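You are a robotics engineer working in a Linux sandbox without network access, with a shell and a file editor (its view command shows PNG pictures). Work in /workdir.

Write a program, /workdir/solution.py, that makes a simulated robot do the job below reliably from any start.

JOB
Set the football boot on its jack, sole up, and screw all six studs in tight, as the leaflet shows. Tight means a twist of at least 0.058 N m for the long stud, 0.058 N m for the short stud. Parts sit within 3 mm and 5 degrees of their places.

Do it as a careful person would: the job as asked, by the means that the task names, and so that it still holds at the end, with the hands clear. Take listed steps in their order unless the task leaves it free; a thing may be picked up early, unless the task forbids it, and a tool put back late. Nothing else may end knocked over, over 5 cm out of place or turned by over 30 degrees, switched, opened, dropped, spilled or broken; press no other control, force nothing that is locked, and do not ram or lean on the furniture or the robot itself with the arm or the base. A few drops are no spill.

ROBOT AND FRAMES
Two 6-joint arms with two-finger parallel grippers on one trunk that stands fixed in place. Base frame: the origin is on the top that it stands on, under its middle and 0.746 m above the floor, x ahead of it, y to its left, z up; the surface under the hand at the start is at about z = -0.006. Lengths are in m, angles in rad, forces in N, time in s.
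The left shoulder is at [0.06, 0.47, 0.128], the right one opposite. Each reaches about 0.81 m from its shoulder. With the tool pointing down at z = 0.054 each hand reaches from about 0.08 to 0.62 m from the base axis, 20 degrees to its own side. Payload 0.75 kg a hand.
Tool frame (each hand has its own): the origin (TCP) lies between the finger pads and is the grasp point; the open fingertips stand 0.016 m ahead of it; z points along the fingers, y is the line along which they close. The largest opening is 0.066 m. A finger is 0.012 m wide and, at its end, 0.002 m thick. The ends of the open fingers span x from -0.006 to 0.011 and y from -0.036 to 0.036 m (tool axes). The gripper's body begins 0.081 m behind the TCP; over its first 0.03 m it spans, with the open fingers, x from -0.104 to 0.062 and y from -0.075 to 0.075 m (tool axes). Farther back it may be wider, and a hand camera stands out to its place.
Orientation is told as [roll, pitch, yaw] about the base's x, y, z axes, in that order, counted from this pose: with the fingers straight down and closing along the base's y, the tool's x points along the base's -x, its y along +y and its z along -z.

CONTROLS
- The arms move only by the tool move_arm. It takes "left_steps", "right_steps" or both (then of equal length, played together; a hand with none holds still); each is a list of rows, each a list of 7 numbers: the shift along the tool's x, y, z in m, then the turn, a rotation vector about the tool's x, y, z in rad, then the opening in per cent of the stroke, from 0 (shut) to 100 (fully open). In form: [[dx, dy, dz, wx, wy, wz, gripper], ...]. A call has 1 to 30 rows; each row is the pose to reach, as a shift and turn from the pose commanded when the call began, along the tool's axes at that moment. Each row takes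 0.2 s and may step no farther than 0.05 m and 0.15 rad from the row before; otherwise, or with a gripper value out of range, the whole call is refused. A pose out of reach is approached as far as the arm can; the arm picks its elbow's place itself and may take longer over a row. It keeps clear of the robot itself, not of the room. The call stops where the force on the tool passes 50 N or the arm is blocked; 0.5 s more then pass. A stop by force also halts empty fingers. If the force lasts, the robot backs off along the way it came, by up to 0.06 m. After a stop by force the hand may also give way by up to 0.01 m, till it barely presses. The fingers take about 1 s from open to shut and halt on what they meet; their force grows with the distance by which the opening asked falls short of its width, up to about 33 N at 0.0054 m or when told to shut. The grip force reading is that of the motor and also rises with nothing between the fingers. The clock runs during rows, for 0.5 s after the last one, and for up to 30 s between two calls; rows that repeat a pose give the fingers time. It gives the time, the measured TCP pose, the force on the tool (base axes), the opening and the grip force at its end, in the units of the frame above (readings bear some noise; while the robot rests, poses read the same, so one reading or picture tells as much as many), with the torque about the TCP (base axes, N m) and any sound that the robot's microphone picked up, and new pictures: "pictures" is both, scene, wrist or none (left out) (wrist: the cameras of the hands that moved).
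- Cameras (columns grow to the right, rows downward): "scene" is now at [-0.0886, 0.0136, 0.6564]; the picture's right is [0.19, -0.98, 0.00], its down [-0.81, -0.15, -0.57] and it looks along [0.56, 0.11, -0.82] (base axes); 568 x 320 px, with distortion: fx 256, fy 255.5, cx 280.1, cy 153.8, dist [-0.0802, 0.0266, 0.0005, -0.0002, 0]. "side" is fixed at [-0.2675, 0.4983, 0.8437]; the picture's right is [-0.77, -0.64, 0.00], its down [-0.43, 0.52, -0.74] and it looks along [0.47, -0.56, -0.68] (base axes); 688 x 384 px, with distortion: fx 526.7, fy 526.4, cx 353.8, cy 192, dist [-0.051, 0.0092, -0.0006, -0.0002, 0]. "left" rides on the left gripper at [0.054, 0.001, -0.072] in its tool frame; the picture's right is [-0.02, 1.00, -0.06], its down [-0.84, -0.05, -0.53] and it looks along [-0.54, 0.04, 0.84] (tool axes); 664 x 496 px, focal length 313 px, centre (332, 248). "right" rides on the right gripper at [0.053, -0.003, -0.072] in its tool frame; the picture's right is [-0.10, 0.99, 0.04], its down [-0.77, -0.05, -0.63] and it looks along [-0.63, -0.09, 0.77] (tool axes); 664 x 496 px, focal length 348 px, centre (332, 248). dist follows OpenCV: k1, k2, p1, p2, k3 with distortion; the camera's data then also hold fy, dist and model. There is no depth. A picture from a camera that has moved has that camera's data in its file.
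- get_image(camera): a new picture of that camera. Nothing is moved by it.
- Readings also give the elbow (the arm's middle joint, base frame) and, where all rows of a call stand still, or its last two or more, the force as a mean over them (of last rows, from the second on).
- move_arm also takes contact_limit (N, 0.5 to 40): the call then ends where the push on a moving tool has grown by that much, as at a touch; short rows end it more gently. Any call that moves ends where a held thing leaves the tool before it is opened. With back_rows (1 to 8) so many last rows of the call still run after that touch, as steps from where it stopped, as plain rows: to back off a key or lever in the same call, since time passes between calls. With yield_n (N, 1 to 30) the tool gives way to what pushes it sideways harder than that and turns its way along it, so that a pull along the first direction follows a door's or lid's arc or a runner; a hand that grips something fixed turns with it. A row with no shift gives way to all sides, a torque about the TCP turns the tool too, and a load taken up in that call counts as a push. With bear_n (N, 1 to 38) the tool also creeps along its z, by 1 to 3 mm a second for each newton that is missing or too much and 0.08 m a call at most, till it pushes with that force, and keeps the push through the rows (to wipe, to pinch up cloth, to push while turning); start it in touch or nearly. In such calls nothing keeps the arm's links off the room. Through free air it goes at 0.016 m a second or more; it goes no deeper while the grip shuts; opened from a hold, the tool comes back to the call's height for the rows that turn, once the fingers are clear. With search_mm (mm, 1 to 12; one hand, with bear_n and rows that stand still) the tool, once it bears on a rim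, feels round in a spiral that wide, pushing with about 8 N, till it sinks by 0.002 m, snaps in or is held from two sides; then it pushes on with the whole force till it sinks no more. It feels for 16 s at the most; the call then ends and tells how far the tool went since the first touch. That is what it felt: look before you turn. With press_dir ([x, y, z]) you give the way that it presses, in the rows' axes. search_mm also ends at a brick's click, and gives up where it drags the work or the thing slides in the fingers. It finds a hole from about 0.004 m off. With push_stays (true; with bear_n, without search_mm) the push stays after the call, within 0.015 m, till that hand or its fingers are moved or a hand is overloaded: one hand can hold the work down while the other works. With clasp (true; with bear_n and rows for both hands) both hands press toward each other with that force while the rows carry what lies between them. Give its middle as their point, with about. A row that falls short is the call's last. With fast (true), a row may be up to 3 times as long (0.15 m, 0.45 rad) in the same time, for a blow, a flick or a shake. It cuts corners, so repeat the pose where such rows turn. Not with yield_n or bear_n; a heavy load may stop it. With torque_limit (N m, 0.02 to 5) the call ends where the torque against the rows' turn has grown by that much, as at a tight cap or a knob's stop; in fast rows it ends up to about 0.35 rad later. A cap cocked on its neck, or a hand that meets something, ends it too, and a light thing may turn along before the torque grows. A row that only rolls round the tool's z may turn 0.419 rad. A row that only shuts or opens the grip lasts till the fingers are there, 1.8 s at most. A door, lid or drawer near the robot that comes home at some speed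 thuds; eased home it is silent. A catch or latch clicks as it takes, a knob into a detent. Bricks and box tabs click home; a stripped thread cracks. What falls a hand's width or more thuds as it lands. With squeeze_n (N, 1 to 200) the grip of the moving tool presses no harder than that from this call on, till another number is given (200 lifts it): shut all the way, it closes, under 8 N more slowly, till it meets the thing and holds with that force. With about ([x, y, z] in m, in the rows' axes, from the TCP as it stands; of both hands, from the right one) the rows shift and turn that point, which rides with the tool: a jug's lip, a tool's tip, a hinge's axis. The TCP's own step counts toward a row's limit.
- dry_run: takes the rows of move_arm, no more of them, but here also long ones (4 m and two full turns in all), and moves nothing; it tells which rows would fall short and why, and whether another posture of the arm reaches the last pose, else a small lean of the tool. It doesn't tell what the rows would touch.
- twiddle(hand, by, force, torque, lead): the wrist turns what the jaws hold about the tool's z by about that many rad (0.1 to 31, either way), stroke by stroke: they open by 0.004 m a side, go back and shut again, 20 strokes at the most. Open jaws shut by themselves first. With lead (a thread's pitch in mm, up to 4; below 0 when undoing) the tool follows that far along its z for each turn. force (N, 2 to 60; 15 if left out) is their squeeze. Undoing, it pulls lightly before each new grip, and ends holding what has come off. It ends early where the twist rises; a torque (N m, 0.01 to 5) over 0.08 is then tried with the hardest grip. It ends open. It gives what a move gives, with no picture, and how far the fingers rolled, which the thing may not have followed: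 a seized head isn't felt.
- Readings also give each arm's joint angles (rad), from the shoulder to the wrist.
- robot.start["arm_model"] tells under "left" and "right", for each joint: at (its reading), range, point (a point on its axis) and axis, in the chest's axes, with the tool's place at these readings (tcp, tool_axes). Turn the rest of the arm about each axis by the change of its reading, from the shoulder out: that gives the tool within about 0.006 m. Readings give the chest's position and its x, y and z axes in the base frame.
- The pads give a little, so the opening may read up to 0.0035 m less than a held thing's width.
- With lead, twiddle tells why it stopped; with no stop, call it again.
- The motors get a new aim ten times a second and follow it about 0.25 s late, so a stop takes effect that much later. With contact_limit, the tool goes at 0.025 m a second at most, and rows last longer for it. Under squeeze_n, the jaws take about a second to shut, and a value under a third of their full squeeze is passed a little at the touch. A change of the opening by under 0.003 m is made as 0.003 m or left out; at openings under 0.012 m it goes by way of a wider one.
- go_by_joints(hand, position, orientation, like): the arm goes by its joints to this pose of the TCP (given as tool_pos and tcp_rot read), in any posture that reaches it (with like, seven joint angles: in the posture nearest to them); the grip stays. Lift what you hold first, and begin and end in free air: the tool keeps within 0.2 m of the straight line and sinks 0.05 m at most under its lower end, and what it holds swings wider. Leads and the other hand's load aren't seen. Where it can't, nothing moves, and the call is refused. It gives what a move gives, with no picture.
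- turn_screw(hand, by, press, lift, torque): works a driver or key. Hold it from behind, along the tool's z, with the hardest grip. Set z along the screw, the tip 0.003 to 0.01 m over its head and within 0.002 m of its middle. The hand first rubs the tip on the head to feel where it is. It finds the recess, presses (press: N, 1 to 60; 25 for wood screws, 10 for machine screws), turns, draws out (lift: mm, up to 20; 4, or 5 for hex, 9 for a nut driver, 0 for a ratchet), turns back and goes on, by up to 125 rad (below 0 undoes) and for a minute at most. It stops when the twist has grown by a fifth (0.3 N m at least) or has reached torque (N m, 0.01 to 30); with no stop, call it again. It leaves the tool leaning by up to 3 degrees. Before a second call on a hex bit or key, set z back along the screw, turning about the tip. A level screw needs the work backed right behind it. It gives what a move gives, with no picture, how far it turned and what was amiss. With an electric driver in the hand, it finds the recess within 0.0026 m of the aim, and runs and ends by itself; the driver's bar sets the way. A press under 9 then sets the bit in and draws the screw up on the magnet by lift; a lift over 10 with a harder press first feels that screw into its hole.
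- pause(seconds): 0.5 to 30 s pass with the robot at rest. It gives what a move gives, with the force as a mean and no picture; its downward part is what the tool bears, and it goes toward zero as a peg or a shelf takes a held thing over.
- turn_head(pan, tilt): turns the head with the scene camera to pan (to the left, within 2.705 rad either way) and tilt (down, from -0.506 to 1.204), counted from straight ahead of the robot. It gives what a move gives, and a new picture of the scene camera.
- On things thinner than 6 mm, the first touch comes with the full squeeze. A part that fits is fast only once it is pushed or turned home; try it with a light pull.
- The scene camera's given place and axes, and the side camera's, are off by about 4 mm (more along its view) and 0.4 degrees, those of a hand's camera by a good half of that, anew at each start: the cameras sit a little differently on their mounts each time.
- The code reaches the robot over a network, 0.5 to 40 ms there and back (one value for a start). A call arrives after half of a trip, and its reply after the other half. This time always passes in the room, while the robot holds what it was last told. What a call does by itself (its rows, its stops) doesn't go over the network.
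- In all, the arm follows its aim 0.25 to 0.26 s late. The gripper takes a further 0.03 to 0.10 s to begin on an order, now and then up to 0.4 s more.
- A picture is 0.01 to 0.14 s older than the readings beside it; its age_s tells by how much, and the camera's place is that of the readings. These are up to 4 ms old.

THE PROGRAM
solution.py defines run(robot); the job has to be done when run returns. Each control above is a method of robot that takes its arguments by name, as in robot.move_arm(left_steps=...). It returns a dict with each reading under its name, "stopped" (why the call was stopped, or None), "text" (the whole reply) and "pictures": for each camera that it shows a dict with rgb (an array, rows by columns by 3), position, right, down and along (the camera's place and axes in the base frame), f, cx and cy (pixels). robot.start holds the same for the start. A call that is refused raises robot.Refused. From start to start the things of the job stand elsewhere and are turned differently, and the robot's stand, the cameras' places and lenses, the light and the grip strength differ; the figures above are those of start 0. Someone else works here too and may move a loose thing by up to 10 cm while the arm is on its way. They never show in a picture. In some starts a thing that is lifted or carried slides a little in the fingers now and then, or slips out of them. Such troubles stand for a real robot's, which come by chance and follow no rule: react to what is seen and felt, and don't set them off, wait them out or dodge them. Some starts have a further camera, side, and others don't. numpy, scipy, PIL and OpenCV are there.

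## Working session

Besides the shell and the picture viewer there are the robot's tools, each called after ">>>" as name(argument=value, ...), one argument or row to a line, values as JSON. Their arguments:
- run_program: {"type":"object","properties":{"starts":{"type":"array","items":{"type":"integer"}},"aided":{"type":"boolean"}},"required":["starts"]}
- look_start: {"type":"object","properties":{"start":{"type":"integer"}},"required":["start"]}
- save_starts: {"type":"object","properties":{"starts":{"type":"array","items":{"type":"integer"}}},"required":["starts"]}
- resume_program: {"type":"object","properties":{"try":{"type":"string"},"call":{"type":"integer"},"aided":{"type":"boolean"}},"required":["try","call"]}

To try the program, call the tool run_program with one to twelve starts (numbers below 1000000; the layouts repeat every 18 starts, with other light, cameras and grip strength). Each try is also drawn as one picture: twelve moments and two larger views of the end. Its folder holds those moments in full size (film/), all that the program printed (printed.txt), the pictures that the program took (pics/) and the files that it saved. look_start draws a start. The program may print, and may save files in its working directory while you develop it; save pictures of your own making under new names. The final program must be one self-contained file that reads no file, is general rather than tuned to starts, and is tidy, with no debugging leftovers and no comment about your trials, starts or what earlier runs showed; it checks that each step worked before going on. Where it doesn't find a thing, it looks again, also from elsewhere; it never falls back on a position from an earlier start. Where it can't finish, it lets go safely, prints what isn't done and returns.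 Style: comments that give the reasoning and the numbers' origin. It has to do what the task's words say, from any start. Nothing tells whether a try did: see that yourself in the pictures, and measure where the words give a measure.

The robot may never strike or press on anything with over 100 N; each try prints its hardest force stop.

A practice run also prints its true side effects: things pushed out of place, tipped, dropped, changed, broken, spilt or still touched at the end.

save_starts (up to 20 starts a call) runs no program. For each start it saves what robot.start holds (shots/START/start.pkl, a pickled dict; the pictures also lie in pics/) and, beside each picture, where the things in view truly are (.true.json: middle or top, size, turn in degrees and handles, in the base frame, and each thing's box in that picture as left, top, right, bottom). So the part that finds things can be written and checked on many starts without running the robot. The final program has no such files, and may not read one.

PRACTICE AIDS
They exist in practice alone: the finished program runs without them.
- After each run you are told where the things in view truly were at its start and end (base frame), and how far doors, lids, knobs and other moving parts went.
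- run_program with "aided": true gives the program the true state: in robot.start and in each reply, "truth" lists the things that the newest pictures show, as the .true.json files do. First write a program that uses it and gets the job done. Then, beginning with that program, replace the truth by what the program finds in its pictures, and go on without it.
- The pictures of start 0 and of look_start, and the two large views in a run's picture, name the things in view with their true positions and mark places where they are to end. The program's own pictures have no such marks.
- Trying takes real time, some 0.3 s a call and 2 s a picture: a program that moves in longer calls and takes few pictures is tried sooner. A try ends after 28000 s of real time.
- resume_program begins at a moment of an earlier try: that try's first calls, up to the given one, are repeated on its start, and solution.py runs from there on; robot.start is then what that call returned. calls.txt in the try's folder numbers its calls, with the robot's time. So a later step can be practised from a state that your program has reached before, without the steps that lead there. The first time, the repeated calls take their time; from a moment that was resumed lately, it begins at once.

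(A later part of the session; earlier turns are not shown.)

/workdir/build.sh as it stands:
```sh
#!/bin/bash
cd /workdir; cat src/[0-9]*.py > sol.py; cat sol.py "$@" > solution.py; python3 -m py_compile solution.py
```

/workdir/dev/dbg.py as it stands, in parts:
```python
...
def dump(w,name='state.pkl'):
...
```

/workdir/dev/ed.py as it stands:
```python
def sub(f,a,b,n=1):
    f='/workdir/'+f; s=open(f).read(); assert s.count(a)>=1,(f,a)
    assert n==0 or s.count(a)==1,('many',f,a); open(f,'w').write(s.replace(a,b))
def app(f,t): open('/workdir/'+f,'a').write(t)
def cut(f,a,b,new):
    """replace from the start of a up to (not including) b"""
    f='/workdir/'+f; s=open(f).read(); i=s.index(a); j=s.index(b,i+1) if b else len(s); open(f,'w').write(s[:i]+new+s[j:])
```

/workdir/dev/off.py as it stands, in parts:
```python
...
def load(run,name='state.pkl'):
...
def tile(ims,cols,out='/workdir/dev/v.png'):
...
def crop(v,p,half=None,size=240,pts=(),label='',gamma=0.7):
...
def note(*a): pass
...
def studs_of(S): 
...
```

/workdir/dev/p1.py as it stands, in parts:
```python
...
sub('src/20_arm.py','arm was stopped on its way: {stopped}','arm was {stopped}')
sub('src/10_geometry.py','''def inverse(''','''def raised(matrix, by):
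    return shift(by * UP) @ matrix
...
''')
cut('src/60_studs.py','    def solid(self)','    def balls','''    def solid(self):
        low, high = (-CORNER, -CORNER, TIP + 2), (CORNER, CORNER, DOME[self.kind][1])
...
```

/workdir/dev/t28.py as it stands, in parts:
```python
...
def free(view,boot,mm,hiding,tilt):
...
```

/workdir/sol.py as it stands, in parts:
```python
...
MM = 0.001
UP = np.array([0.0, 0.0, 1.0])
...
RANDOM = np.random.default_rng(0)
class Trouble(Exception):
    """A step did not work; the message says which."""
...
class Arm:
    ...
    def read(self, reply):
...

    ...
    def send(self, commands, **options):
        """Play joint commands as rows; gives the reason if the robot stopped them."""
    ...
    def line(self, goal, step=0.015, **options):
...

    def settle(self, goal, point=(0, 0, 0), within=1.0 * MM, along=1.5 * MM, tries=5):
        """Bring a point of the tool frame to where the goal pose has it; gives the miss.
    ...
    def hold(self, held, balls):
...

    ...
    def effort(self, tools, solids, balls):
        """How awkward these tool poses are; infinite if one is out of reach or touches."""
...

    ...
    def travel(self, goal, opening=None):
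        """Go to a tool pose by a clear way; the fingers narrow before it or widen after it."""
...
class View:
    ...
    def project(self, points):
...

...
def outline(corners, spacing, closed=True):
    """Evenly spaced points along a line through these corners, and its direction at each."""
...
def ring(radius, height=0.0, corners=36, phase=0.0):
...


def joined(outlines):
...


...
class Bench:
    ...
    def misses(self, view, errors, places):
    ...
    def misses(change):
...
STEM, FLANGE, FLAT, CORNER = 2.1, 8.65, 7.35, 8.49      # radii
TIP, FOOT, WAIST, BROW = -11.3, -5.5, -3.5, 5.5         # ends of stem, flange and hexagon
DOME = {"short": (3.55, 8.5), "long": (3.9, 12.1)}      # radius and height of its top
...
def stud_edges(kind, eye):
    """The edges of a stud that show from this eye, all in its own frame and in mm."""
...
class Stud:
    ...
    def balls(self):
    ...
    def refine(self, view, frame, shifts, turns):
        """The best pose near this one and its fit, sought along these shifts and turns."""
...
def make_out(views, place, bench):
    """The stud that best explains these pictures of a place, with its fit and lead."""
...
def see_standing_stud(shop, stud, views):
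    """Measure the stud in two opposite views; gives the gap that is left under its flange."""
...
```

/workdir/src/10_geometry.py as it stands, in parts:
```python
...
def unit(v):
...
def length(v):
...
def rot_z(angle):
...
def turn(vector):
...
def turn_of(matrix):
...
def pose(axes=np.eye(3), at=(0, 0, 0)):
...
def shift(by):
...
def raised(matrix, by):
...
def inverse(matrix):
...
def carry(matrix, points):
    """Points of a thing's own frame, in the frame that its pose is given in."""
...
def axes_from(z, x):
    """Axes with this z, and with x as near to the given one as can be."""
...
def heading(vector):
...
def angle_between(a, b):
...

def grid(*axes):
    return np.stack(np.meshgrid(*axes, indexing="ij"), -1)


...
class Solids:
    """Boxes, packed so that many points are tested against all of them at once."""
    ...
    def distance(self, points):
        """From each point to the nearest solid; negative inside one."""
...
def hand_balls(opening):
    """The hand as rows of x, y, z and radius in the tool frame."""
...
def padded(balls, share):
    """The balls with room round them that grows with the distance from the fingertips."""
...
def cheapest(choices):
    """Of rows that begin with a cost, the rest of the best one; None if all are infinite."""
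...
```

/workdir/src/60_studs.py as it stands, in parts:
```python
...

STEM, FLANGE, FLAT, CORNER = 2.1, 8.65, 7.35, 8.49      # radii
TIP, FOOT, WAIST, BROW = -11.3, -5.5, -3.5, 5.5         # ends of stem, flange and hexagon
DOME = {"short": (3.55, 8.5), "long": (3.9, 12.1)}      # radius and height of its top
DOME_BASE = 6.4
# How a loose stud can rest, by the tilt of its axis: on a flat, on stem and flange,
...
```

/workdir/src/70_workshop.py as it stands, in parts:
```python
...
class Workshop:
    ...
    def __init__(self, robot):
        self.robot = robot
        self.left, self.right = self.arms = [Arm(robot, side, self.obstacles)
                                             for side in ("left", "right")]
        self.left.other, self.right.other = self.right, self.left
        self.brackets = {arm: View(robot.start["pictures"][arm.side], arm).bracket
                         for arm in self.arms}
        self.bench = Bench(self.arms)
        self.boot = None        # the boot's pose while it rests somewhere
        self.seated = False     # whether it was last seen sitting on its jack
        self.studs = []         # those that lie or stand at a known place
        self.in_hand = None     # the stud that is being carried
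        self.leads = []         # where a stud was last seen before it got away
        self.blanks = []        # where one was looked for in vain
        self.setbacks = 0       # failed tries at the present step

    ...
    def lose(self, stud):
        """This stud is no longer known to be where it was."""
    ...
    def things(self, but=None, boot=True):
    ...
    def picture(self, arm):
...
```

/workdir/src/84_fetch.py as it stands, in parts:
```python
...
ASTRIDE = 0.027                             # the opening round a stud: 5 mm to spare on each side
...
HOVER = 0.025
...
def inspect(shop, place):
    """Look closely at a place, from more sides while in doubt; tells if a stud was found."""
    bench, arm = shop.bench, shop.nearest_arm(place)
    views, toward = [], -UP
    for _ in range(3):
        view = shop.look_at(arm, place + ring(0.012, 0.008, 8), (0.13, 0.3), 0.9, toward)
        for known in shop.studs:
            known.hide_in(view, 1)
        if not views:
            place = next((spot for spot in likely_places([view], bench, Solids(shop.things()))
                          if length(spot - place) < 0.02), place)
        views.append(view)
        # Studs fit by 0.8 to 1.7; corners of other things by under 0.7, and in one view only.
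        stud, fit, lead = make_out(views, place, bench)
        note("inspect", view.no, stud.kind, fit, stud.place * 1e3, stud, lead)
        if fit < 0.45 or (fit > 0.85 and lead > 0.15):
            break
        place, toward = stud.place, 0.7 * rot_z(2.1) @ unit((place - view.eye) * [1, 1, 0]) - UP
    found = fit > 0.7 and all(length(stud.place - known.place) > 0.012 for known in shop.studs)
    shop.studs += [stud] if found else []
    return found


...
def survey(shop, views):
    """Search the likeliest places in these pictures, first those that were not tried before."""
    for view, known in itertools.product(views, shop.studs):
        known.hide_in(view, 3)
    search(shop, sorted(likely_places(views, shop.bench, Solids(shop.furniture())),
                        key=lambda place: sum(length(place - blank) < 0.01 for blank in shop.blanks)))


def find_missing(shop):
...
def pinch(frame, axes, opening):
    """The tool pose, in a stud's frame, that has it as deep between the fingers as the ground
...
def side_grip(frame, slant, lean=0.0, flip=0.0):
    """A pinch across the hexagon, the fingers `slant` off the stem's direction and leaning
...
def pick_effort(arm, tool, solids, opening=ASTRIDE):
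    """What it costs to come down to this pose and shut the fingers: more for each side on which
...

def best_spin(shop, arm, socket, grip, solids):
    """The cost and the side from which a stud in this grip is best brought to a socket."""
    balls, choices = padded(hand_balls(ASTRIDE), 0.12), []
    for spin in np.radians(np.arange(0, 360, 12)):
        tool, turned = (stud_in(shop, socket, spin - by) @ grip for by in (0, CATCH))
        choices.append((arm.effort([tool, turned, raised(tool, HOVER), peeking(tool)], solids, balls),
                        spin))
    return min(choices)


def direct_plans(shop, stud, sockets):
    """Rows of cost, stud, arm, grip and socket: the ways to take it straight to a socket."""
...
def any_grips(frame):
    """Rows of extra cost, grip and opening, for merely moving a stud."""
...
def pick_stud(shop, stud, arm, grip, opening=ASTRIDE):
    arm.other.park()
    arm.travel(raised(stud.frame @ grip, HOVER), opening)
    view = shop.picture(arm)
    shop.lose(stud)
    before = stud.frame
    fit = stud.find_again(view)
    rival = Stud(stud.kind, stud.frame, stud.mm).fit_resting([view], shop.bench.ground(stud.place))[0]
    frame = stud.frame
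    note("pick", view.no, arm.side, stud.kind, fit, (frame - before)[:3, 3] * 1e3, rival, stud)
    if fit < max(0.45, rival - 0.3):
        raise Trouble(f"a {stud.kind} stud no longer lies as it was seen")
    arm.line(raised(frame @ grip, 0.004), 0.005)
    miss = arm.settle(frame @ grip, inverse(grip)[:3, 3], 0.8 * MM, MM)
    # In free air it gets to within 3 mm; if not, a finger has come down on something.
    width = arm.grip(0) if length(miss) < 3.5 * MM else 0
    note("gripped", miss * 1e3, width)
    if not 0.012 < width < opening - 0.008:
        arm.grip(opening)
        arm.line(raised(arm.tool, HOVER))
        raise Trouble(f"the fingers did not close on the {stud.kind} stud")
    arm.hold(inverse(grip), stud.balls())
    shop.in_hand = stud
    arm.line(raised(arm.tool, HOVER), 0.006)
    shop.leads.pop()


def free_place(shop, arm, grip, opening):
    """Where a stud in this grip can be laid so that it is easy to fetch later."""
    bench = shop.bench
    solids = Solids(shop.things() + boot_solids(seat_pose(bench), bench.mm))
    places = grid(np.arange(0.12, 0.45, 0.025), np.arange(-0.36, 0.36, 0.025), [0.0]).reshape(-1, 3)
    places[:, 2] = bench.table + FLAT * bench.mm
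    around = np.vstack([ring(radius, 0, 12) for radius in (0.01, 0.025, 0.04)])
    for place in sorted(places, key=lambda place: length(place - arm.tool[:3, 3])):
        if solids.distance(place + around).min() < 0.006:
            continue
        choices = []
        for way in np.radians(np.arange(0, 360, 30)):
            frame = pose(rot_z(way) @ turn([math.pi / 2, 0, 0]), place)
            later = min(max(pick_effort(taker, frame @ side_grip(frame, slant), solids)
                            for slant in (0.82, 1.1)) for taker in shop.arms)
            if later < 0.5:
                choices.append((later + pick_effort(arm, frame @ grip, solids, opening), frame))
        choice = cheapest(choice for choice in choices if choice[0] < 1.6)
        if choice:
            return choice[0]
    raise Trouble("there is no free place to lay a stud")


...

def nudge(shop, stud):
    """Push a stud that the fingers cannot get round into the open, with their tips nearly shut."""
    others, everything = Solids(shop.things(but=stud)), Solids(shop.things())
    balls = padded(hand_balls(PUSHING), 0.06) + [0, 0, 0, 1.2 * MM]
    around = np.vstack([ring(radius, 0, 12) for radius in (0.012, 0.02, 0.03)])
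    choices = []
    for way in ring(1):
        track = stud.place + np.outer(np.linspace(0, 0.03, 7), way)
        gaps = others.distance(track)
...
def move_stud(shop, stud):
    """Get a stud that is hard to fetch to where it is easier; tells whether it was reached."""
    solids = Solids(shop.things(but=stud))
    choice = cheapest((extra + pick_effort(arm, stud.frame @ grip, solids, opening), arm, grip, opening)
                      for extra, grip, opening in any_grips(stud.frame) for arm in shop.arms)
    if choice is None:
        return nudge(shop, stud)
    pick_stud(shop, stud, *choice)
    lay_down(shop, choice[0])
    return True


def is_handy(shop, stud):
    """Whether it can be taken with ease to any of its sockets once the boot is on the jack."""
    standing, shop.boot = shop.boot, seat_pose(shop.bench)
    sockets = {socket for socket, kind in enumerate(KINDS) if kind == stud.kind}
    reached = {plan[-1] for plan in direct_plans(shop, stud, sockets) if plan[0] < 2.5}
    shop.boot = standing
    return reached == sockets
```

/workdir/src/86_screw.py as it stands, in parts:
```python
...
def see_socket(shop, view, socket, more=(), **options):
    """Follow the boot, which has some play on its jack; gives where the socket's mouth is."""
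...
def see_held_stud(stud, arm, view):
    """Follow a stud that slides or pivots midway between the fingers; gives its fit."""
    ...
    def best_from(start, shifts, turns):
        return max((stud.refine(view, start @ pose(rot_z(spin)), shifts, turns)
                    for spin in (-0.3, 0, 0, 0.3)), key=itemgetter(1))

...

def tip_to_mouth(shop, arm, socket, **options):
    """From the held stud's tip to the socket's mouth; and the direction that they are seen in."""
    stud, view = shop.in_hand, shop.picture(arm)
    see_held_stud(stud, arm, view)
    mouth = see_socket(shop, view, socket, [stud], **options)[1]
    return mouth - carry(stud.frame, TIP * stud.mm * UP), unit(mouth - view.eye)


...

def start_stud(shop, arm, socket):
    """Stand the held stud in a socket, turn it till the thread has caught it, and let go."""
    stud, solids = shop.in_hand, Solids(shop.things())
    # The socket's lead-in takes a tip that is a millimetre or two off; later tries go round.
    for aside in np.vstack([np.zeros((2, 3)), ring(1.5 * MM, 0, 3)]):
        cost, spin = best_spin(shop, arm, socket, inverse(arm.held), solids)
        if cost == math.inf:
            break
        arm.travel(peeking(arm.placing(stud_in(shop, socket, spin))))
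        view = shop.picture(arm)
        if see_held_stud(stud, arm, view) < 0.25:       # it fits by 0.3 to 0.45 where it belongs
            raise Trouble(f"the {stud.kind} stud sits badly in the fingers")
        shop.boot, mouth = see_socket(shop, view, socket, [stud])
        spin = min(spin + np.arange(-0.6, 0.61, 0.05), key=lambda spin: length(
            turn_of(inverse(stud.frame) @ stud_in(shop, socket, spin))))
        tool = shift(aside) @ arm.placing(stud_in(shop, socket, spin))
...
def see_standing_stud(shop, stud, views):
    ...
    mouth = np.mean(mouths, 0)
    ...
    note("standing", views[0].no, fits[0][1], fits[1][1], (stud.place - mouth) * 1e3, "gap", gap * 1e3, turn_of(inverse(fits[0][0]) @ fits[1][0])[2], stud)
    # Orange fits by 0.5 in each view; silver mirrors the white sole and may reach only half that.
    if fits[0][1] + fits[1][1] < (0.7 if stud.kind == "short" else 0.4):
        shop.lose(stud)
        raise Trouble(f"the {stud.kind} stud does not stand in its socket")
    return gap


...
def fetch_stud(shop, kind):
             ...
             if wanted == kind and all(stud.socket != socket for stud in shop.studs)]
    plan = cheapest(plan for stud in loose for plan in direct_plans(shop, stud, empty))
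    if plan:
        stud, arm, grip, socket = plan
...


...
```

View /workdir/dev/v.png

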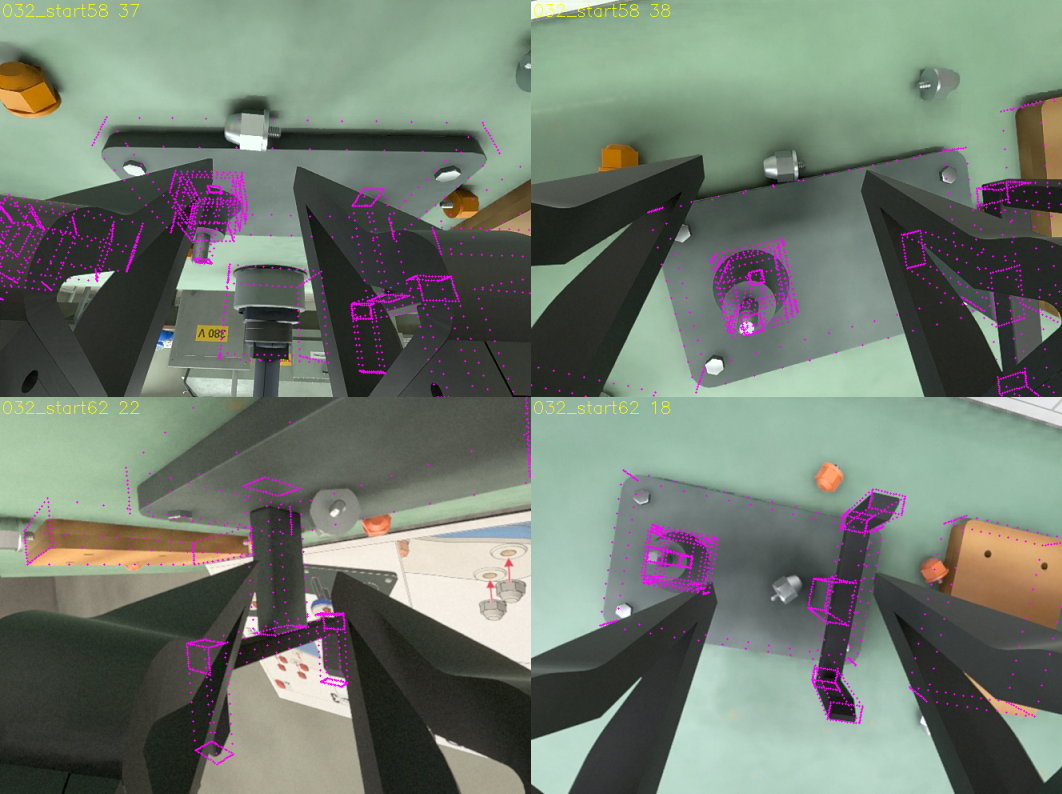

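```bash
cd /workdir/dev && python3 - <<'E'
from ed import *
sub('src/70_workshop.py','''        self.setbacks = 0 ''','''        self.misses = []        # where the fingers tried for one and did not lift it
        self.setbacks = 0 ''')
sub('src/10_geometry.py','''def grid(*axes):''','''def count_near(place, places):
    return sum(length(place - other) < 0.01 for other in places)


def grid(*axes):''')
f='src/84_fetch.py'
sub(f,'sum(length(place - blank) < 0.01 for blank in shop.blanks)','count_near(place, shop.blanks)')
sub(f,'''    shop.lose(stud)
    before = stud.frame
''','''    shop.lose(stud)
    shop.misses.append(stud.place)
    before = stud.frame
''')
sub(f,'''    # In free air it gets to within 3 mm; if not, a finger has come down on something.
    width = arm.grip(0) if length(miss) < 3.5 * MM else 0
''','''    # In free air it gets to within 3 mm; if not, a finger has come down on something. Where
    # that keeps happening, a shallower hold has to do.
    width = arm.grip(0) if length(miss) < (3 + 0.5 * count_near(stud.place, shop.misses)) * MM else 0
''')
sub(f,'''    shop.leads.pop()
''','''    del shop.leads[-1], shop.misses[-1]
''')
cut(f,'    for place in sorted(places, key=lambda place: length(place - arm.tool','def nudge','''    places = [place for place in places if solids.distance(place + around).min() > 0.006]
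    choices = []
    for count, place in enumerate(sorted(places, key=lambda place: length(place - arm.tool[:3, 3]))):
        for way in np.radians(np.arange(0, 360, 30)):
            frame = pose(rot_z(way) @ turn([math.pi / 2, 0, 0]), place)
            cost = arm.effort([frame @ grip, raised(frame @ grip, 0.04)], solids, hand)
            if cost < math.inf:
                later = min(max(pick_effort(taker, frame @ side_grip(frame, slant), solids)
                                for slant in (0.82, 1.1)) for taker in shop.arms)
                choices.append((cost + 3 * later + shop.setbacks * RANDOM.uniform(), frame))
        # The longer it has looked, the less choosy it is.
        choice = cheapest(choice for choice in choices if choice[0] < 1.5 + 0.1 * count)
        if choice:
            return choice[0]
    raise Trouble("there is no free place to lay a stud")


def lay_down(shop, arm):
    stud, grip, opening = shop.in_hand, inverse(arm.held), arm.width + 0.012
    # The side that faces away from the hand goes down, a flat if a small lean gives that.
    lean = heading(grip[:3, 2]) + math.pi / 2
    grip = pose(rot_z(np.clip(math.remainder(lean, math.pi / 3), -0.2, 0.2) - lean)) @ grip
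    lying = pose(turn([math.pi / 2, 0, 0]))
    grip = max(grip, pinch(lying, grip[:3, :3], opening), key=lambda grip: grip[1, 3])
    stud.frame = free_place(shop, arm, grip, opening)
    tool = stud.frame @ grip
    arm.travel(raised(tool, HOVER))
    arm.line(raised(tool, 0.004), 0.005)
    arm.settle(tool, arm.held[:3, 3], tries=2)
    arm.grip(opening)
    shop.in_hand = None
    shop.leads.append(stud.place)
    arm.line(raised(arm.tool, 0.04), 0.006)
    find_missing(shop)


''')
sub(f,'''    bench = shop.bench
    solids = Solids(shop.things() + boot_solids''','''    bench, hand = shop.bench, padded(hand_balls(opening), 0.04)
    solids = Solids(shop.things() + boot_solids''')
sub(f,'''    shop.lose(stud)
    shop.leads.append(place)
''','''    shop.lose(stud)
    shop.misses.append(stud.place)
    shop.leads.append(place)
''')
cut(f,'    choice = cheapest((extra + pick_effort(arm, stud.frame @ grip, solids, opening)','def is_handy','''    misses = count_near(stud.place, shop.misses)
    cost, arm, *hold = min(
        ((extra + misses * RANDOM.uniform() + pick_effort(arm, stud.frame @ grip, solids, opening),
          arm, grip, opening) for extra, grip, opening in any_grips(stud.frame) for arm in shop.arms),
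        key=itemgetter(0))
    # Where the best grip is cramped on most sides, a push comes first; then the two take turns.
    if (cost == math.inf or (misses + (cost > 5)) % 2) and nudge(shop, stud):
        return True
    if cost < math.inf:
        pick_stud(shop, stud, arm, *hold)
        lay_down(shop, arm)
    return cost < math.inf


''')
f='src/86_screw.py'
sub(f,'''    plan = cheapest(plan for stud in loose for plan in direct_plans(shop, stud, empty))
''','''    plan = cheapest(plan for stud in loose if count_near(stud.place, shop.misses) % 4 < 2
                    for plan in direct_plans(shop, stud, empty))
''')
sub(f,'for spin in (-0.3, 0, 0, 0.3))','for spin in (-0.26, 0, 0, 0.26, 0.52))')
sub(f,'np.arange(-0.6, 0.61, 0.05)','np.arange(-1, 1, 0.05)')
cut(f,'def tip_to_mouth','def start_stud','''def see_mouth(shop, arm, socket, **options):
    """The socket's mouth, and the line of sight to it, with the held stud in the same picture."""
    view = shop.picture(arm)
    see_held_stud(shop.in_hand, arm, view)
    mouth = see_socket(shop, view, socket, [shop.in_hand], **options)[1]
    return mouth, unit(mouth - view.eye)


def is_caught(shop, arm, socket):
    """A caught stud is seen on its socket's axis. In doubt, a short pull takes the boot along.

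    Only what shows across the line of sight counts, as depth is seen ten times less well.
    """
    stud, pressing, tool = shop.in_hand, arm.command, arm.tool
    mouth, sight = see_mouth(shop, arm, socket)
    miss, before = mouth - carry(stud.frame, TIP * stud.mm * UP), mouth - stud.place

    def across(vector):
        return length(np.cross(vector, sight))

    note("caught?", miss @ axes_from(sight, UP) * 1e3, miss * 1e3)
    if across(miss) < 1.5 * MM:
        return True
    way = 0.8 * UP + 0.6 * unit(tool[:3, 2] * [1, 1, 0])
    for pull in (0.006, 0.009, 0.012):      # friction may swallow the first millimetres
        if across((arm.tool - tool)[:3, 3]) < 4 * MM:
            arm.line(shift(pull * way) @ tool, 0.002, free=False)
    parted = across(see_mouth(shop, arm, socket, depth=3 * MM)[0] - stud.place - before)
    note("pulled", parted * 1e3, across((arm.tool - tool)[:3, 3]) * 1e3, (arm.tool - tool)[:3, 3] * 1e3, arm)
    if parted < 2.5 * MM:
        arm.send([pressing] * 2)
    elif miss[2] < -2 * MM:
        # The tip was bearing on the boss, so it lies farther along the line of sight than thought.
        arm.hold(shift(sight @ tool[:3, :3] * miss[2] / sight[2]) @ arm.held, stud.balls())
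    return parted < 2.5 * MM


''')
sub(f,'''        cost, spin = best_spin(shop, arm, socket, inverse(arm.held), solids)
        if cost == math.inf:
''','''        cost, spin = best_spin(shop, arm, socket, inverse(arm.held), solids)
        if cost == math.inf:        # the room that was planned is there to be used up
            cost, spin = best_spin(shop, arm, socket, inverse(arm.held), solids, 0.05)
        if cost == math.inf:
''')
f='src/84_fetch.py'
sub(f,'def best_spin(shop, arm, socket, grip, solids):','def best_spin(shop, arm, socket, grip, solids, room=0.12):')
sub(f,'padded(hand_balls(ASTRIDE), 0.12), []','padded(hand_balls(ASTRIDE), room), []')
E
cd .. && ./build.sh
cd dev && cat > t47.py <<'E'
from off import *
import time
ims=[]
for run,nos in (('032_start57',(69,73,75)),('032_start59',(73,74)),('032_start56',(72,)),('032_start55',(86,)),('030_start41',(79,80)),('030_start51',(43,44)),('030_start45',(49,)),('030_start50',(73,)),('032_start63',(69,)),('032_start53',(76,))):
    w,V,S=load(run)
    for n in nos:
        v=V[n]; s=studs_of([x for nn in v.note for x in nn if isinstance(x,dict)][:1])[0]; v.arm.held=v.held; f0=v.tool@v.held
        t=time.time(); fit=see_held_stud(s,v.arm,v)
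        tr=min(v.truth,key=lambda t:length(np.array(t['centre'])-s.place))
        print(run,n,'w%.1f fit %.2f'%(v.width*1e3,fit),turn_of(inverse(f0)@s.frame),(s.frame-f0)[:3,3]@v.tool[:3,:3]*1e3,'tilt',round(math.degrees(angle_between(s.frame[:3,2],UP))),tr['tilt'],'dyaw',round(math.remainder(math.degrees(heading(s.frame[:3,0]))+90-tr['yaw'],60)),'%.1fs'%(time.time()-t))
        P=carry(s.frame,stud_edges(s.kind,carry(inverse(s.frame),v.eye)/s.mm)[0]*s.mm)
        ims.append(crop(v,s.place,size=200,pts=[P],label=run[9:]))
tile(ims,5)
E
python3 t47.py
```

```text
032_start57 69 w13.0 fit 0.23 [ 0.   -0.    0.31] [-0.39  0.51 -0.2 ] tilt 8 11 dyaw -15 0.2s
032_start57 73 w13.0 fit 0.30 [-0.    0.    0.65] [2.67 0.23 1.26] tilt 1 2 dyaw 11 0.2s
032_start57 75 w13.2 fit 0.28 [0.01 0.03 0.03] [-6.2  -0.42 10.17] tilt 3 22 dyaw 13 0.2s
032_start59 73 w15.8 fit 0.28 [ 0.   -0.    0.14] [ 2.21 -0.95  1.16] tilt 2 2 dyaw 8 0.1s
032_start59 74 w13.9 fit 0.27 [0.   0.   0.23] [1.45 0.18 0.75] tilt 1 2 dyaw -13 0.1s
032_start56 72 w13.3 fit 0.33 [-0.14  0.03 -0.06] [1.28 0.63 0.73] tilt 8 2 dyaw -24 0.1s
032_start55 86 w12.9 fit 0.28 [ 0.   -0.    0.36] [0.73 0.14 0.38] tilt 1 0 dyaw -3 0.1s
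030_start41 79 w13.8 fit 0.38 [-0.15  0.1  -0.05] [-1.31 -0.3  -0.82] tilt 10 7 dyaw -1 0.1s
030_start41 80 w13.8 fit 0.35 [-0.05  0.03 -0.04] [-0.29 -0.15 -0.2 ] tilt 3 0 dyaw 0 0.1s
030_start51 43 w15.8 fit 0.32 [0.   0.   0.16] [-4.96 -0.27  3.9 ] tilt 3 8 dyaw -3 0.2s
030_start51 44 w15.8 fit 0.32 [ 0.   -0.   -0.01] [-2.   -0.88  3.91] tilt 2 9 dyaw -4 0.1s
030_start45 49 w15.2 fit 0.19 [ 0.    0.   -0.35] [-1.95  0.15  8.68] tilt 1 8 dyaw -22 0.1s
030_start50 73 w14.3 fit 0.16 [ 0.21  0.08 -0.37] [-1.35  0.17 -0.59] tilt 12 6 dyaw -13 0.2s
032_start63 69 w14.5 fit 0.28 [ 0.    0.   -0.31] [-0.88  0.1  -0.48] tilt 1 1 dyaw -3 0.2s
032_start53 76 w13.4 fit 0.30 [0.   0.   0.52] [ 1.1  -0.14  0.63] tilt 0 1 dyaw 1 0.1s
```

View /workdir/dev/v.png

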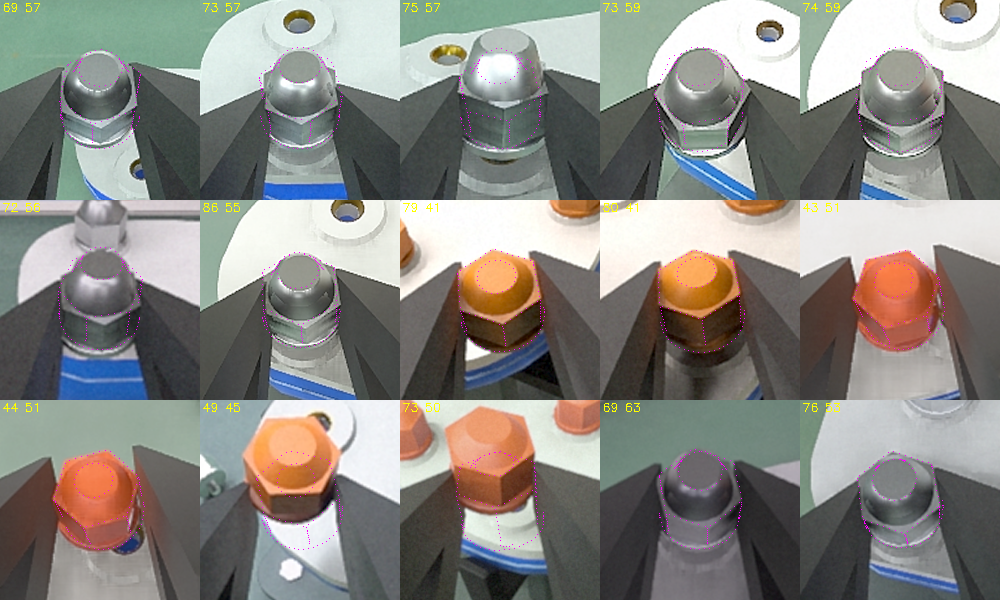

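```bash
cd /workdir/dev && cat > t48.py <<'E'
from off import *
import glob
D=[]
for d in sorted(glob.glob('/workdir/runs/03[02]_start*')):
    if not os.path.exists(d+'/state.pkl'): continue
    w,V,S=load(d.split('/')[-1])
    for v in V:
        nn=[x for x in v.note if x[0]=='in hand']
        if not nn: continue
        s=studs_of([x for x in nn[0] if isinstance(x,dict)])[0]
        tr=min([t for t in v.truth if 'stud' in t['name']] or [None],key=lambda t:t and length(np.array(t['centre'])-s.place))
        if tr is None: continue
        c=v.project(s.place).astype(int); x0,y0=max(0,c[0]-110),max(0,c[1]-110)
        v.rgb=v.rgb[y0:y0+220,x0:x0+220].copy(); v.free=v.free[y0:y0+220,x0:x0+220].copy(); v.centre=v.centre-[x0,y0]; v.arm=None; v.truth=None; v.note=None; v.studs=None
        D.append((d[-11:],v,s,tr))
pickle.dump(D,open('inhand.pkl','wb')); print(len(D))
E
python3 t48.py; cat > t49.py <<'E'
from off import *
import time
D=pickle.load(open('inhand.pkl','rb'))
class A:
    def hold(s,h,b): s.held=h
def test(name,fn):
    R=[]; t=time.time()
    for run,v,s0,tr in D:
        s=Stud(s0.kind,s0.frame,s0.mm); a=A(); a.held=v.held; fit=fn(s,a,v)
        R.append((s.kind=='long',fit,math.degrees(angle_between(s.frame[:3,2],UP))-tr['tilt'],math.remainder(math.degrees(heading(s.frame[:3,0]))+90-tr['yaw'],60),tr['tilt'],(s.place[2]-tr['centre'][2])*1e3+(1.8 if s.kind=='long' else 0)))
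    R=np.array(R); runs=np.array([d[0] for d in D])
    for r in set(runs): R[runs==r,5]-=np.median(R[runs==r,5])
    print(name,'%.2fs'%((time.time()-t)/len(D)))
    for k in (0,1):
        r=R[R[:,0]==k]; print('  ',k,len(r),'fit',np.percentile(r[:,1],[2,5,10,50]),'tilt>4:',(abs(r[:,2])>4).sum(),'of true',(r[:,4]>5).sum(),'spin>8:',(abs(r[:,3])>8).sum(),'z>2.5',(abs(r[:,5])>2.5).sum(),'z>4',(abs(r[:,5])>4).sum())
    return R
def set_creases(base):
    @functools.cache
    def stud_creases(kind):
        top_radius, top = DOME[kind]
        corners = ring(CORNER, corners=6)
        lines = [outline([corner + WAIST * UP, corner + BROW * UP], 1, False) for corner in corners]
        return joined(lines + [outline(corners + BROW * UP, 1.2), outline(ring(top_radius, top), 1),outline(ring(FLANGE, FOOT), 1), outline(ring(STEM, TIP), 0.7)]+([outline(ring(base, BROW+.05), 1)] if base else []))
    sol.stud_creases=stud_creases
if __name__=='__main__':
    test('now',see_held_stud)
    for b in (6.0,6.4,6.8):
        set_creases(b); sol.DOME_BASE=b; test('base %s'%b,see_held_stud)
E
python3 t49.py
```

```text
268
now 0.11s
   0 173 fit [0.19 0.29 0.32 0.38] tilt>4: 17 of true 16 spin>8: 5 z>2.5 12 z>4 9
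   1 95 fit [0.27 0.28 0.3  0.35] tilt>4: 4 of true 2 spin>8: 13 z>2.5 12 z>4 1
base 6.0 0.13s
   0 173 fit [0.19 0.27 0.3  0.36] tilt>4: 18 of true 16 spin>8: 6 z>2.5 10 z>4 5
   1 95 fit [0.24 0.25 0.27 0.32] tilt>4: 4 of true 2 spin>8: 9 z>2.5 14 z>4 2
base 6.4 0.12s
   0 173 fit [0.19 0.28 0.32 0.41] tilt>4: 24 of true 16 spin>8: 4 z>2.5 12 z>4 4
   1 95 fit [0.26 0.29 0.31 0.35] tilt>4: 5 of true 2 spin>8: 10 z>2.5 8 z>4 1
base 6.8 0.13s
   0 173 fit [0.17 0.31 0.34 0.43] tilt>4: 10 of true 16 spin>8: 4 z>2.5 15 z>4 9
   1 95 fit [0.28 0.31 0.33 0.4 ] tilt>4: 4 of true 2 spin>8: 9 z>2.5 11 z>4 1
```

```bash
cd /workdir/dev && cat > t50.py <<'E'
from t49 import *
def quick(kind):
    out=[]
    for run,v,s0,tr in [d for d in D if d[2].kind==kind and d[3]['tilt']<3][::3 if kind=='short' else 2]:
        f=s0.frame; sight=axes_from(f[:3,3]-v.eye,v.tool[:3,1])
        f=pose(rot_z(math.radians(tr['yaw']-90)),f[:3,3])
        out.append(max(s0.refine(v,f,[[.3*MM],[.5*MM]]*sight.T[:2],np.array([.03*f[:3,2],.02*v.tool[:3,1]]))[1] for _ in range(2)))
    return '%.3f'%np.mean(out)
def scan(name,vals,setter,kinds=('short','long')):
    for k in kinds:
        o=[]
        for x in vals: setter(x); set_creases(sol.DOME_BASE); o.append('%s:%s'%(x,quick(k)))
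        print(name,k,*o,flush=True)
def g(n): return lambda x:setattr(sol,n,x)
scan('base',(6.6,6.8,7.0,7.2),g('DOME_BASE')); sol.DOME_BASE=6.9
for k in DOME:
    r,t=DOME[k]
    scan('r',[round(r+d,2) for d in(-.4,-.2,0,.2,.4)],lambda x:DOME.__setitem__(k,(x,t)),(k,))
    scan('t',[round(t+d,2) for d in(-.8,-.4,0,.4,.8,1.2)],lambda x:DOME.__setitem__(k,(r,x)),(k,)); DOME[k]=(r,t)
for n,vs in (('FLANGE',(8.3,8.65,9.0,9.3)),('CORNER',(8.1,8.3,8.49,8.7)),('BROW',(4.5,5,5.5,6,6.5)),('WAIST',(-4.2,-3.5,-2.8))):
    o=getattr(sol,n); scan(n,vs,(lambda x:(setattr(sol,n,x),setattr(sol,'FLAT',sol.CORNER*.866)))); setattr(sol,n,o); sol.FLAT=7.35
E
python3 t50.py
```

```text
base short 6.6:0.446 6.8:0.447 7.0:0.439 7.2:0.449
base long 6.6:0.385 6.8:0.400 7.0:0.402 7.2:0.402
r short 3.15:0.401 3.35:0.418 3.55:0.443 3.75:0.468 3.95:0.479
t short 7.7:0.432 8.1:0.439 8.5:0.443 8.9:0.444 9.3:0.440 9.7:0.434
r long 3.5:0.365 3.7:0.386 3.9:0.401 4.1:0.411 4.3:0.405
t long 11.3:0.375 11.7:0.390 12.1:0.401 12.5:0.411 12.9:0.403 13.3:0.397
FLANGE short 8.3:0.443 8.65:0.443 9.0:0.394 9.3:0.393
FLANGE long 8.3:0.401 8.65:0.401 9.0:0.376 9.3:0.374
CORNER short 8.1:0.430 8.3:0.433 8.49:0.443 8.7:0.444
CORNER long 8.1:0.395 8.3:0.398 8.49:0.400 8.7:0.399
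BROW short 4.5:0.433 5:0.434 5.5:0.443 6:0.357 6.5:0.334
BROW long 4.5:0.386 5:0.394 5.5:0.401 6:0.355 6.5:0.338
WAIST short -4.2:0.443 -3.5:0.443 -2.8:0.443
WAIST long -4.2:0.399 -3.5:0.401 -2.8:0.400
```

```bash
cd /workdir/dev && python3 - <<'E'
import re
s=open('t49.py').read()
i=s.index('def set_creases'); j=s.index("if __name__")
s=s[:i]+re.sub(r'\b(CORNER|WAIST|BROW|FLANGE|FOOT|STEM|TIP)\b',r'sol.\1',s[i:j])+s[j:]
open('t49.py','w').write(s)
s=open('t50.py').read()
i=s.index("scan('base'")
s=s[:i]+'''sol.DOME_BASE=6.95; DOME['short']=(4.0,8.6); DOME['long']=(4.05,12.5)
for n,vs in (('FLANGE',(8.3,8.65,8.85,9.1)),('CORNER',(8.3,8.49,8.66,8.85)),('BROW',(4.7,5.1,5.5,5.9)),('FOOT',(-6.2,-5.5,-4.8)),('DOME_BASE',(6.6,6.8,7,7.2))):
    o=getattr(sol,n); scan(n,vs,(lambda x:(setattr(sol,n,x),setattr(sol,'FLAT',sol.CORNER*.866)))); setattr(sol,n,o); sol.FLAT=7.35
'''
open('t50.py','w').write(s)
E
python3 t50.py; for r in 53 54 55 56 57 59 60 63; do python3 -c "
import pickle; print('%.3f'%pickle.load(open('/workdir/runs/032_start$r/state.pkl','rb'))['numbers'][4],end=' ')"; done
```

```text
FLANGE short 8.3:0.468 8.65:0.475 8.85:0.475 9.1:0.467
FLANGE long 8.3:0.407 8.65:0.409 8.85:0.413 9.1:0.416
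CORNER short 8.3:0.464 8.49:0.474 8.66:0.474 8.85:0.457
CORNER long 8.3:0.403 8.49:0.409 8.66:0.413 8.85:0.402
BROW short 4.7:0.454 5.1:0.469 5.5:0.476 5.9:0.469
BROW long 4.7:0.391 5.1:0.404 5.5:0.409 5.9:0.410
FOOT short -6.2:0.473 -5.5:0.475 -4.8:0.469
FOOT long -6.2:0.414 -5.5:0.409 -4.8:0.404
DOME_BASE short 6.6:0.473 6.8:0.479 7:0.473 7.2:0.475
DOME_BASE long 6.6:0.392 6.8:0.407 7:0.410 7.2:0.412
0.993 0.997 0.941 0.969 0.958 1.015 0.942 0.981 
```

```bash
cd /workdir/dev && python3 - <<'E'
from ed import *
f='src/60_studs.py'
sub(f,'2.1, 8.65, 7.35, 8.49 ','2.1, 8.75, 7.4, 8.55  ')
sub(f,'{"short": (3.55, 8.5), "long": (3.9, 12.1)} ','{"short": (4.0, 8.6), "long": (4.0, 12.5)}  ')
sub(f,'DOME_BASE = 6.4','DOME_BASE = 6.95')
sub(f,'''    return joined(lines + [outline(corners + BROW * UP, 1.2), outline(ring(top_radius, top), 1),
                           outline(ring(FLANGE, FOOT), 1), outline(ring(STEM, TIP), 0.7)])''','''    lines += [outline(ring(*circle), 1) for circle in (DOME[kind], (DOME_BASE, BROW), (FLANGE, FOOT))]
    return joined(lines + [outline(corners + BROW * UP, 1.2), outline(ring(STEM, TIP), 0.7)])''')
sub(f,'''def stud_creases(kind):
    top_radius, top = DOME[kind]
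''','''def stud_creases(kind):
''')
E
cd .. && ./build.sh && cd dev && cat > t51.py <<'E'
from t49 import *
def joint(gs=0.02,gt=0.015,n=1):
    def f(stud, arm, view):
        frame = view.tool @ arm.held
        sight = axes_from(frame[:3, 3] - view.eye, view.tool[:3, 1])
        shifts = [[0.4 * MM], [1.3 * MM], [1.5 * MM]] * sight.T
        turns = np.array([0.15 * frame[:3, 2], 0.08 * view.tool[:3, 1]])
        trials=[]
        for slid,piv,spin in itertools.product((0,1),(0,1),(-0.26,0,0,0.26,0.52,-0.52)*n):
            fr,fit=stud.refine(view, shift(slid*4.5*MM*sight[:,2])@frame@pose(rot_z(spin)), shifts[:2+slid], turns[:1+piv])
            fr,fit=stud.refine(view, fr, 0.5*shifts[:2+slid], 0.7*turns[:1+piv])
            if not slid or (fr-frame)[:3,3]@sight[:,2]>2*MM: trials.append((fit-gs*slid-gt*piv,fr))
        fit,stud.frame=max(trials,key=itemgetter(0))
        return fit
    return f
if __name__=='__main__':
    test('now',see_held_stud); test('joint',joint(.03,.02))
E
python3 t51.py
```

```text
now 0.13s
   0 173 fit [0.22 0.35 0.38 0.46] tilt>4: 10 of true 16 spin>8: 3 z>2.5 13 z>4 8
   1 95 fit [0.31 0.33 0.36 0.42] tilt>4: 4 of true 2 spin>8: 7 z>2.5 13 z>4 3
joint 0.58s
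   0 173 fit [0.23 0.35 0.38 0.46] tilt>4: 8 of true 16 spin>8: 4 z>2.5 14 z>4 5
   1 95 fit [0.3  0.33 0.35 0.41] tilt>4: 10 of true 2 spin>8: 7 z>2.5 11 z>4 1
```

```bash
cd /workdir/dev && cat > t52.py <<'E'
from t49 import *
R=test('now',see_held_stud)
for d,r in zip(D,R):
    if r[1]<.33 or abs(r[5])>3.5 or abs(r[2])>5: print(d[0][-9:],d[1].no,r)
E
python3 t52.py; cat > t53.py <<'E'
from off import *
import glob
T=[];F=[];St=[]
for run in ['032_start%d'%k for k in (53,55,56,58,59,62,63)]:
    w,V,S=load(run)
    for v in V:
        for nn in v.note:
            if nn[0]=='inspect':
                s,fit,lead=make_out([v],nn[4]/1e3,w.bench)
                ok=v.truth and min(length(np.array(t['centre'])-s.place) for t in v.truth)<.012
                (T if ok else F).append((nn[3],fit,nn[6],lead,s.kind=='long'))
            if nn[0]=='standing':
                s=studs_of([x for x in nn if isinstance(x,dict)])[0]; w.boot=v.boot; w.studs=[x for x in studs_of(v.studs) if x.socket!=s.socket]+[s]
                got=[]; sol.note=lambda *a: got.append(a)
                try: gap=see_standing_stud(w,s,[V[v.no-1],v])
                except Trouble as e: print(e)
                a=got[-1]; St.append((s.kind=='long',nn[2]+nn[3],a[2]+a[3],nn[6],a[6]))
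T,F,St=map(np.array,(T,F,St))
for k in(0,1): print('true',k,np.percentile(T[T[:,4]==k,:4],[0,10,50],axis=0).T.ravel())
print('false',np.sort(F[:,0])[-6:],np.sort(F[:,1])[-6:])
for k in(0,1):
    s=St[St[:,0]==k]; print('standing',k,np.percentile(s[:,1:3],[0,10,50],axis=0).T.ravel(),'gap up',np.percentile(s[s[:,3]>2.5,3:],[0,50,100],axis=0).T.ravel(),'down',np.percentile(s[s[:,3]<2.5,3:],[0,50,100],axis=0).T.ravel())
E
python3 t53.py
```

```text
now 0.12s
   0 173 fit [0.22 0.35 0.38 0.46] tilt>4: 10 of true 16 spin>8: 3 z>2.5 13 z>4 8
   1 95 fit [0.31 0.33 0.36 0.42] tilt>4: 4 of true 2 spin>8: 7 z>2.5 13 z>4 3
0_start45 35 [ 0.    0.43 -0.26  0.25  1.   12.56]
0_start45 36 [ 0.    0.45 -0.44 -0.34  1.   11.97]
0_start45 42 [ 0.    0.54  0.33 -1.04  1.   12.1 ]
0_start45 43 [ 0.    0.53  0.64 -0.13  0.   12.46]
0_start45 49 [  0.     0.23  -6.5  -20.83   8.     0.  ]
0_start45 50 [  0.     0.21  -5.26  -1.58   6.   -11.28]
0_start45 51 [ 0.    0.17 -5.4  -8.4   6.   -7.22]
0_start45 52 [  0.     0.21 -15.51  -9.06  16.    -6.9 ]
0_start45 53 [  0.     0.24 -15.7   -7.1   16.    -6.84]
0_start50 74 [ 0.    0.15 -3.6   7.06  4.   -3.58]
0_start51 43 [ 0.    0.35 -5.23  0.87  8.    0.81]
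0_start51 44 [ 0.    0.34 -7.33 -4.38  9.    0.34]
0_start51 45 [ 0.    0.33 -8.23  3.59 10.   -1.42]
0_start51 46 [ 0.    0.4  -7.49 -5.42 10.   -0.76]
2_start56 66 [1.   0.37 8.71 3.95 0.   2.83]
2_start56 72 [ 1.    0.39  7.69 17.11  2.   -0.08]
2_start56 73 [ 1.    0.4   6.02 27.26  0.   -0.44]
2_start57 69 [ 1.    0.29 -3.24 13.54 11.   -0.8 ]
2_start57 74 [ 1.    0.33 -3.44  0.81  4.    1.45]
2_start57 75 [  1.     0.22 -21.11 -10.22  22.    -5.04]
2_start59 74 [ 1.    0.31 -1.33 -0.7   2.   -3.1 ]
2_start59 75 [ 1.    0.31 -0.53 -2.31  1.   -3.5 ]
2_start60 89 [ 1.    0.38 -2.51  1.69  3.   -4.08]
2_start63 68 [ 1.    0.36 -0.11 -1.11  1.   -4.95]
true 0 [1.25 1.33 1.48 1.23 1.36 1.52 0.16 0.35 0.51 0.26 0.4  0.56]
true 1 [0.91 0.97 1.14 0.95 1.   1.18 0.17 0.31 0.47 0.19 0.33 0.54]
false [0.54 0.55 0.57 0.61 0.64 0.67] [0.6  0.61 0.61 0.63 0.64 0.79]
standing 0 [0.97 1.03 1.09 1.16 1.19 1.25] gap up [3.78 5.53 6.71 4.15 5.79 7.3 ] down [-0.95 -0.64  0.37 -0.74 -0.3   0.73]
standing 1 [0.7  0.77 0.81 0.84 0.88 0.94] gap up [4.28 6.21 6.8  4.57 6.06 6.82] down [-0.24  0.44  0.75 -0.56  0.07  0.57]
```

```bash
cd /workdir/dev && python3 - <<'E'
from ed import *
f='src/86_screw.py'
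sub(f,'< 0.25:       # it fits by 0.3 to 0.45 where','< 0.28:       # it fits by 0.33 to 0.5 where')
sub(f,'Orange fits by 0.5 in each view','Orange fits by 0.6 in each view')
sub(f,'(0.7 if stud.kind == "short" else 0.4)','(0.75 if stud.kind == "short" else 0.43)')
f='src/84_fetch.py'
sub(f,'# Studs fit by 0.8 to 1.7; corners of other things by under 0.7, and','# Studs fit by 0.9 to 1.7; corners of other things by under 0.8, and')
sub(f,'fit > 0.85 and lead','fit > 0.9 and lead')
sub(f,'found = fit > 0.7 and','found = fit > 0.73 and')
E
cd ..
./build.sh dev/dbg.py
```

```text
(no output)
```

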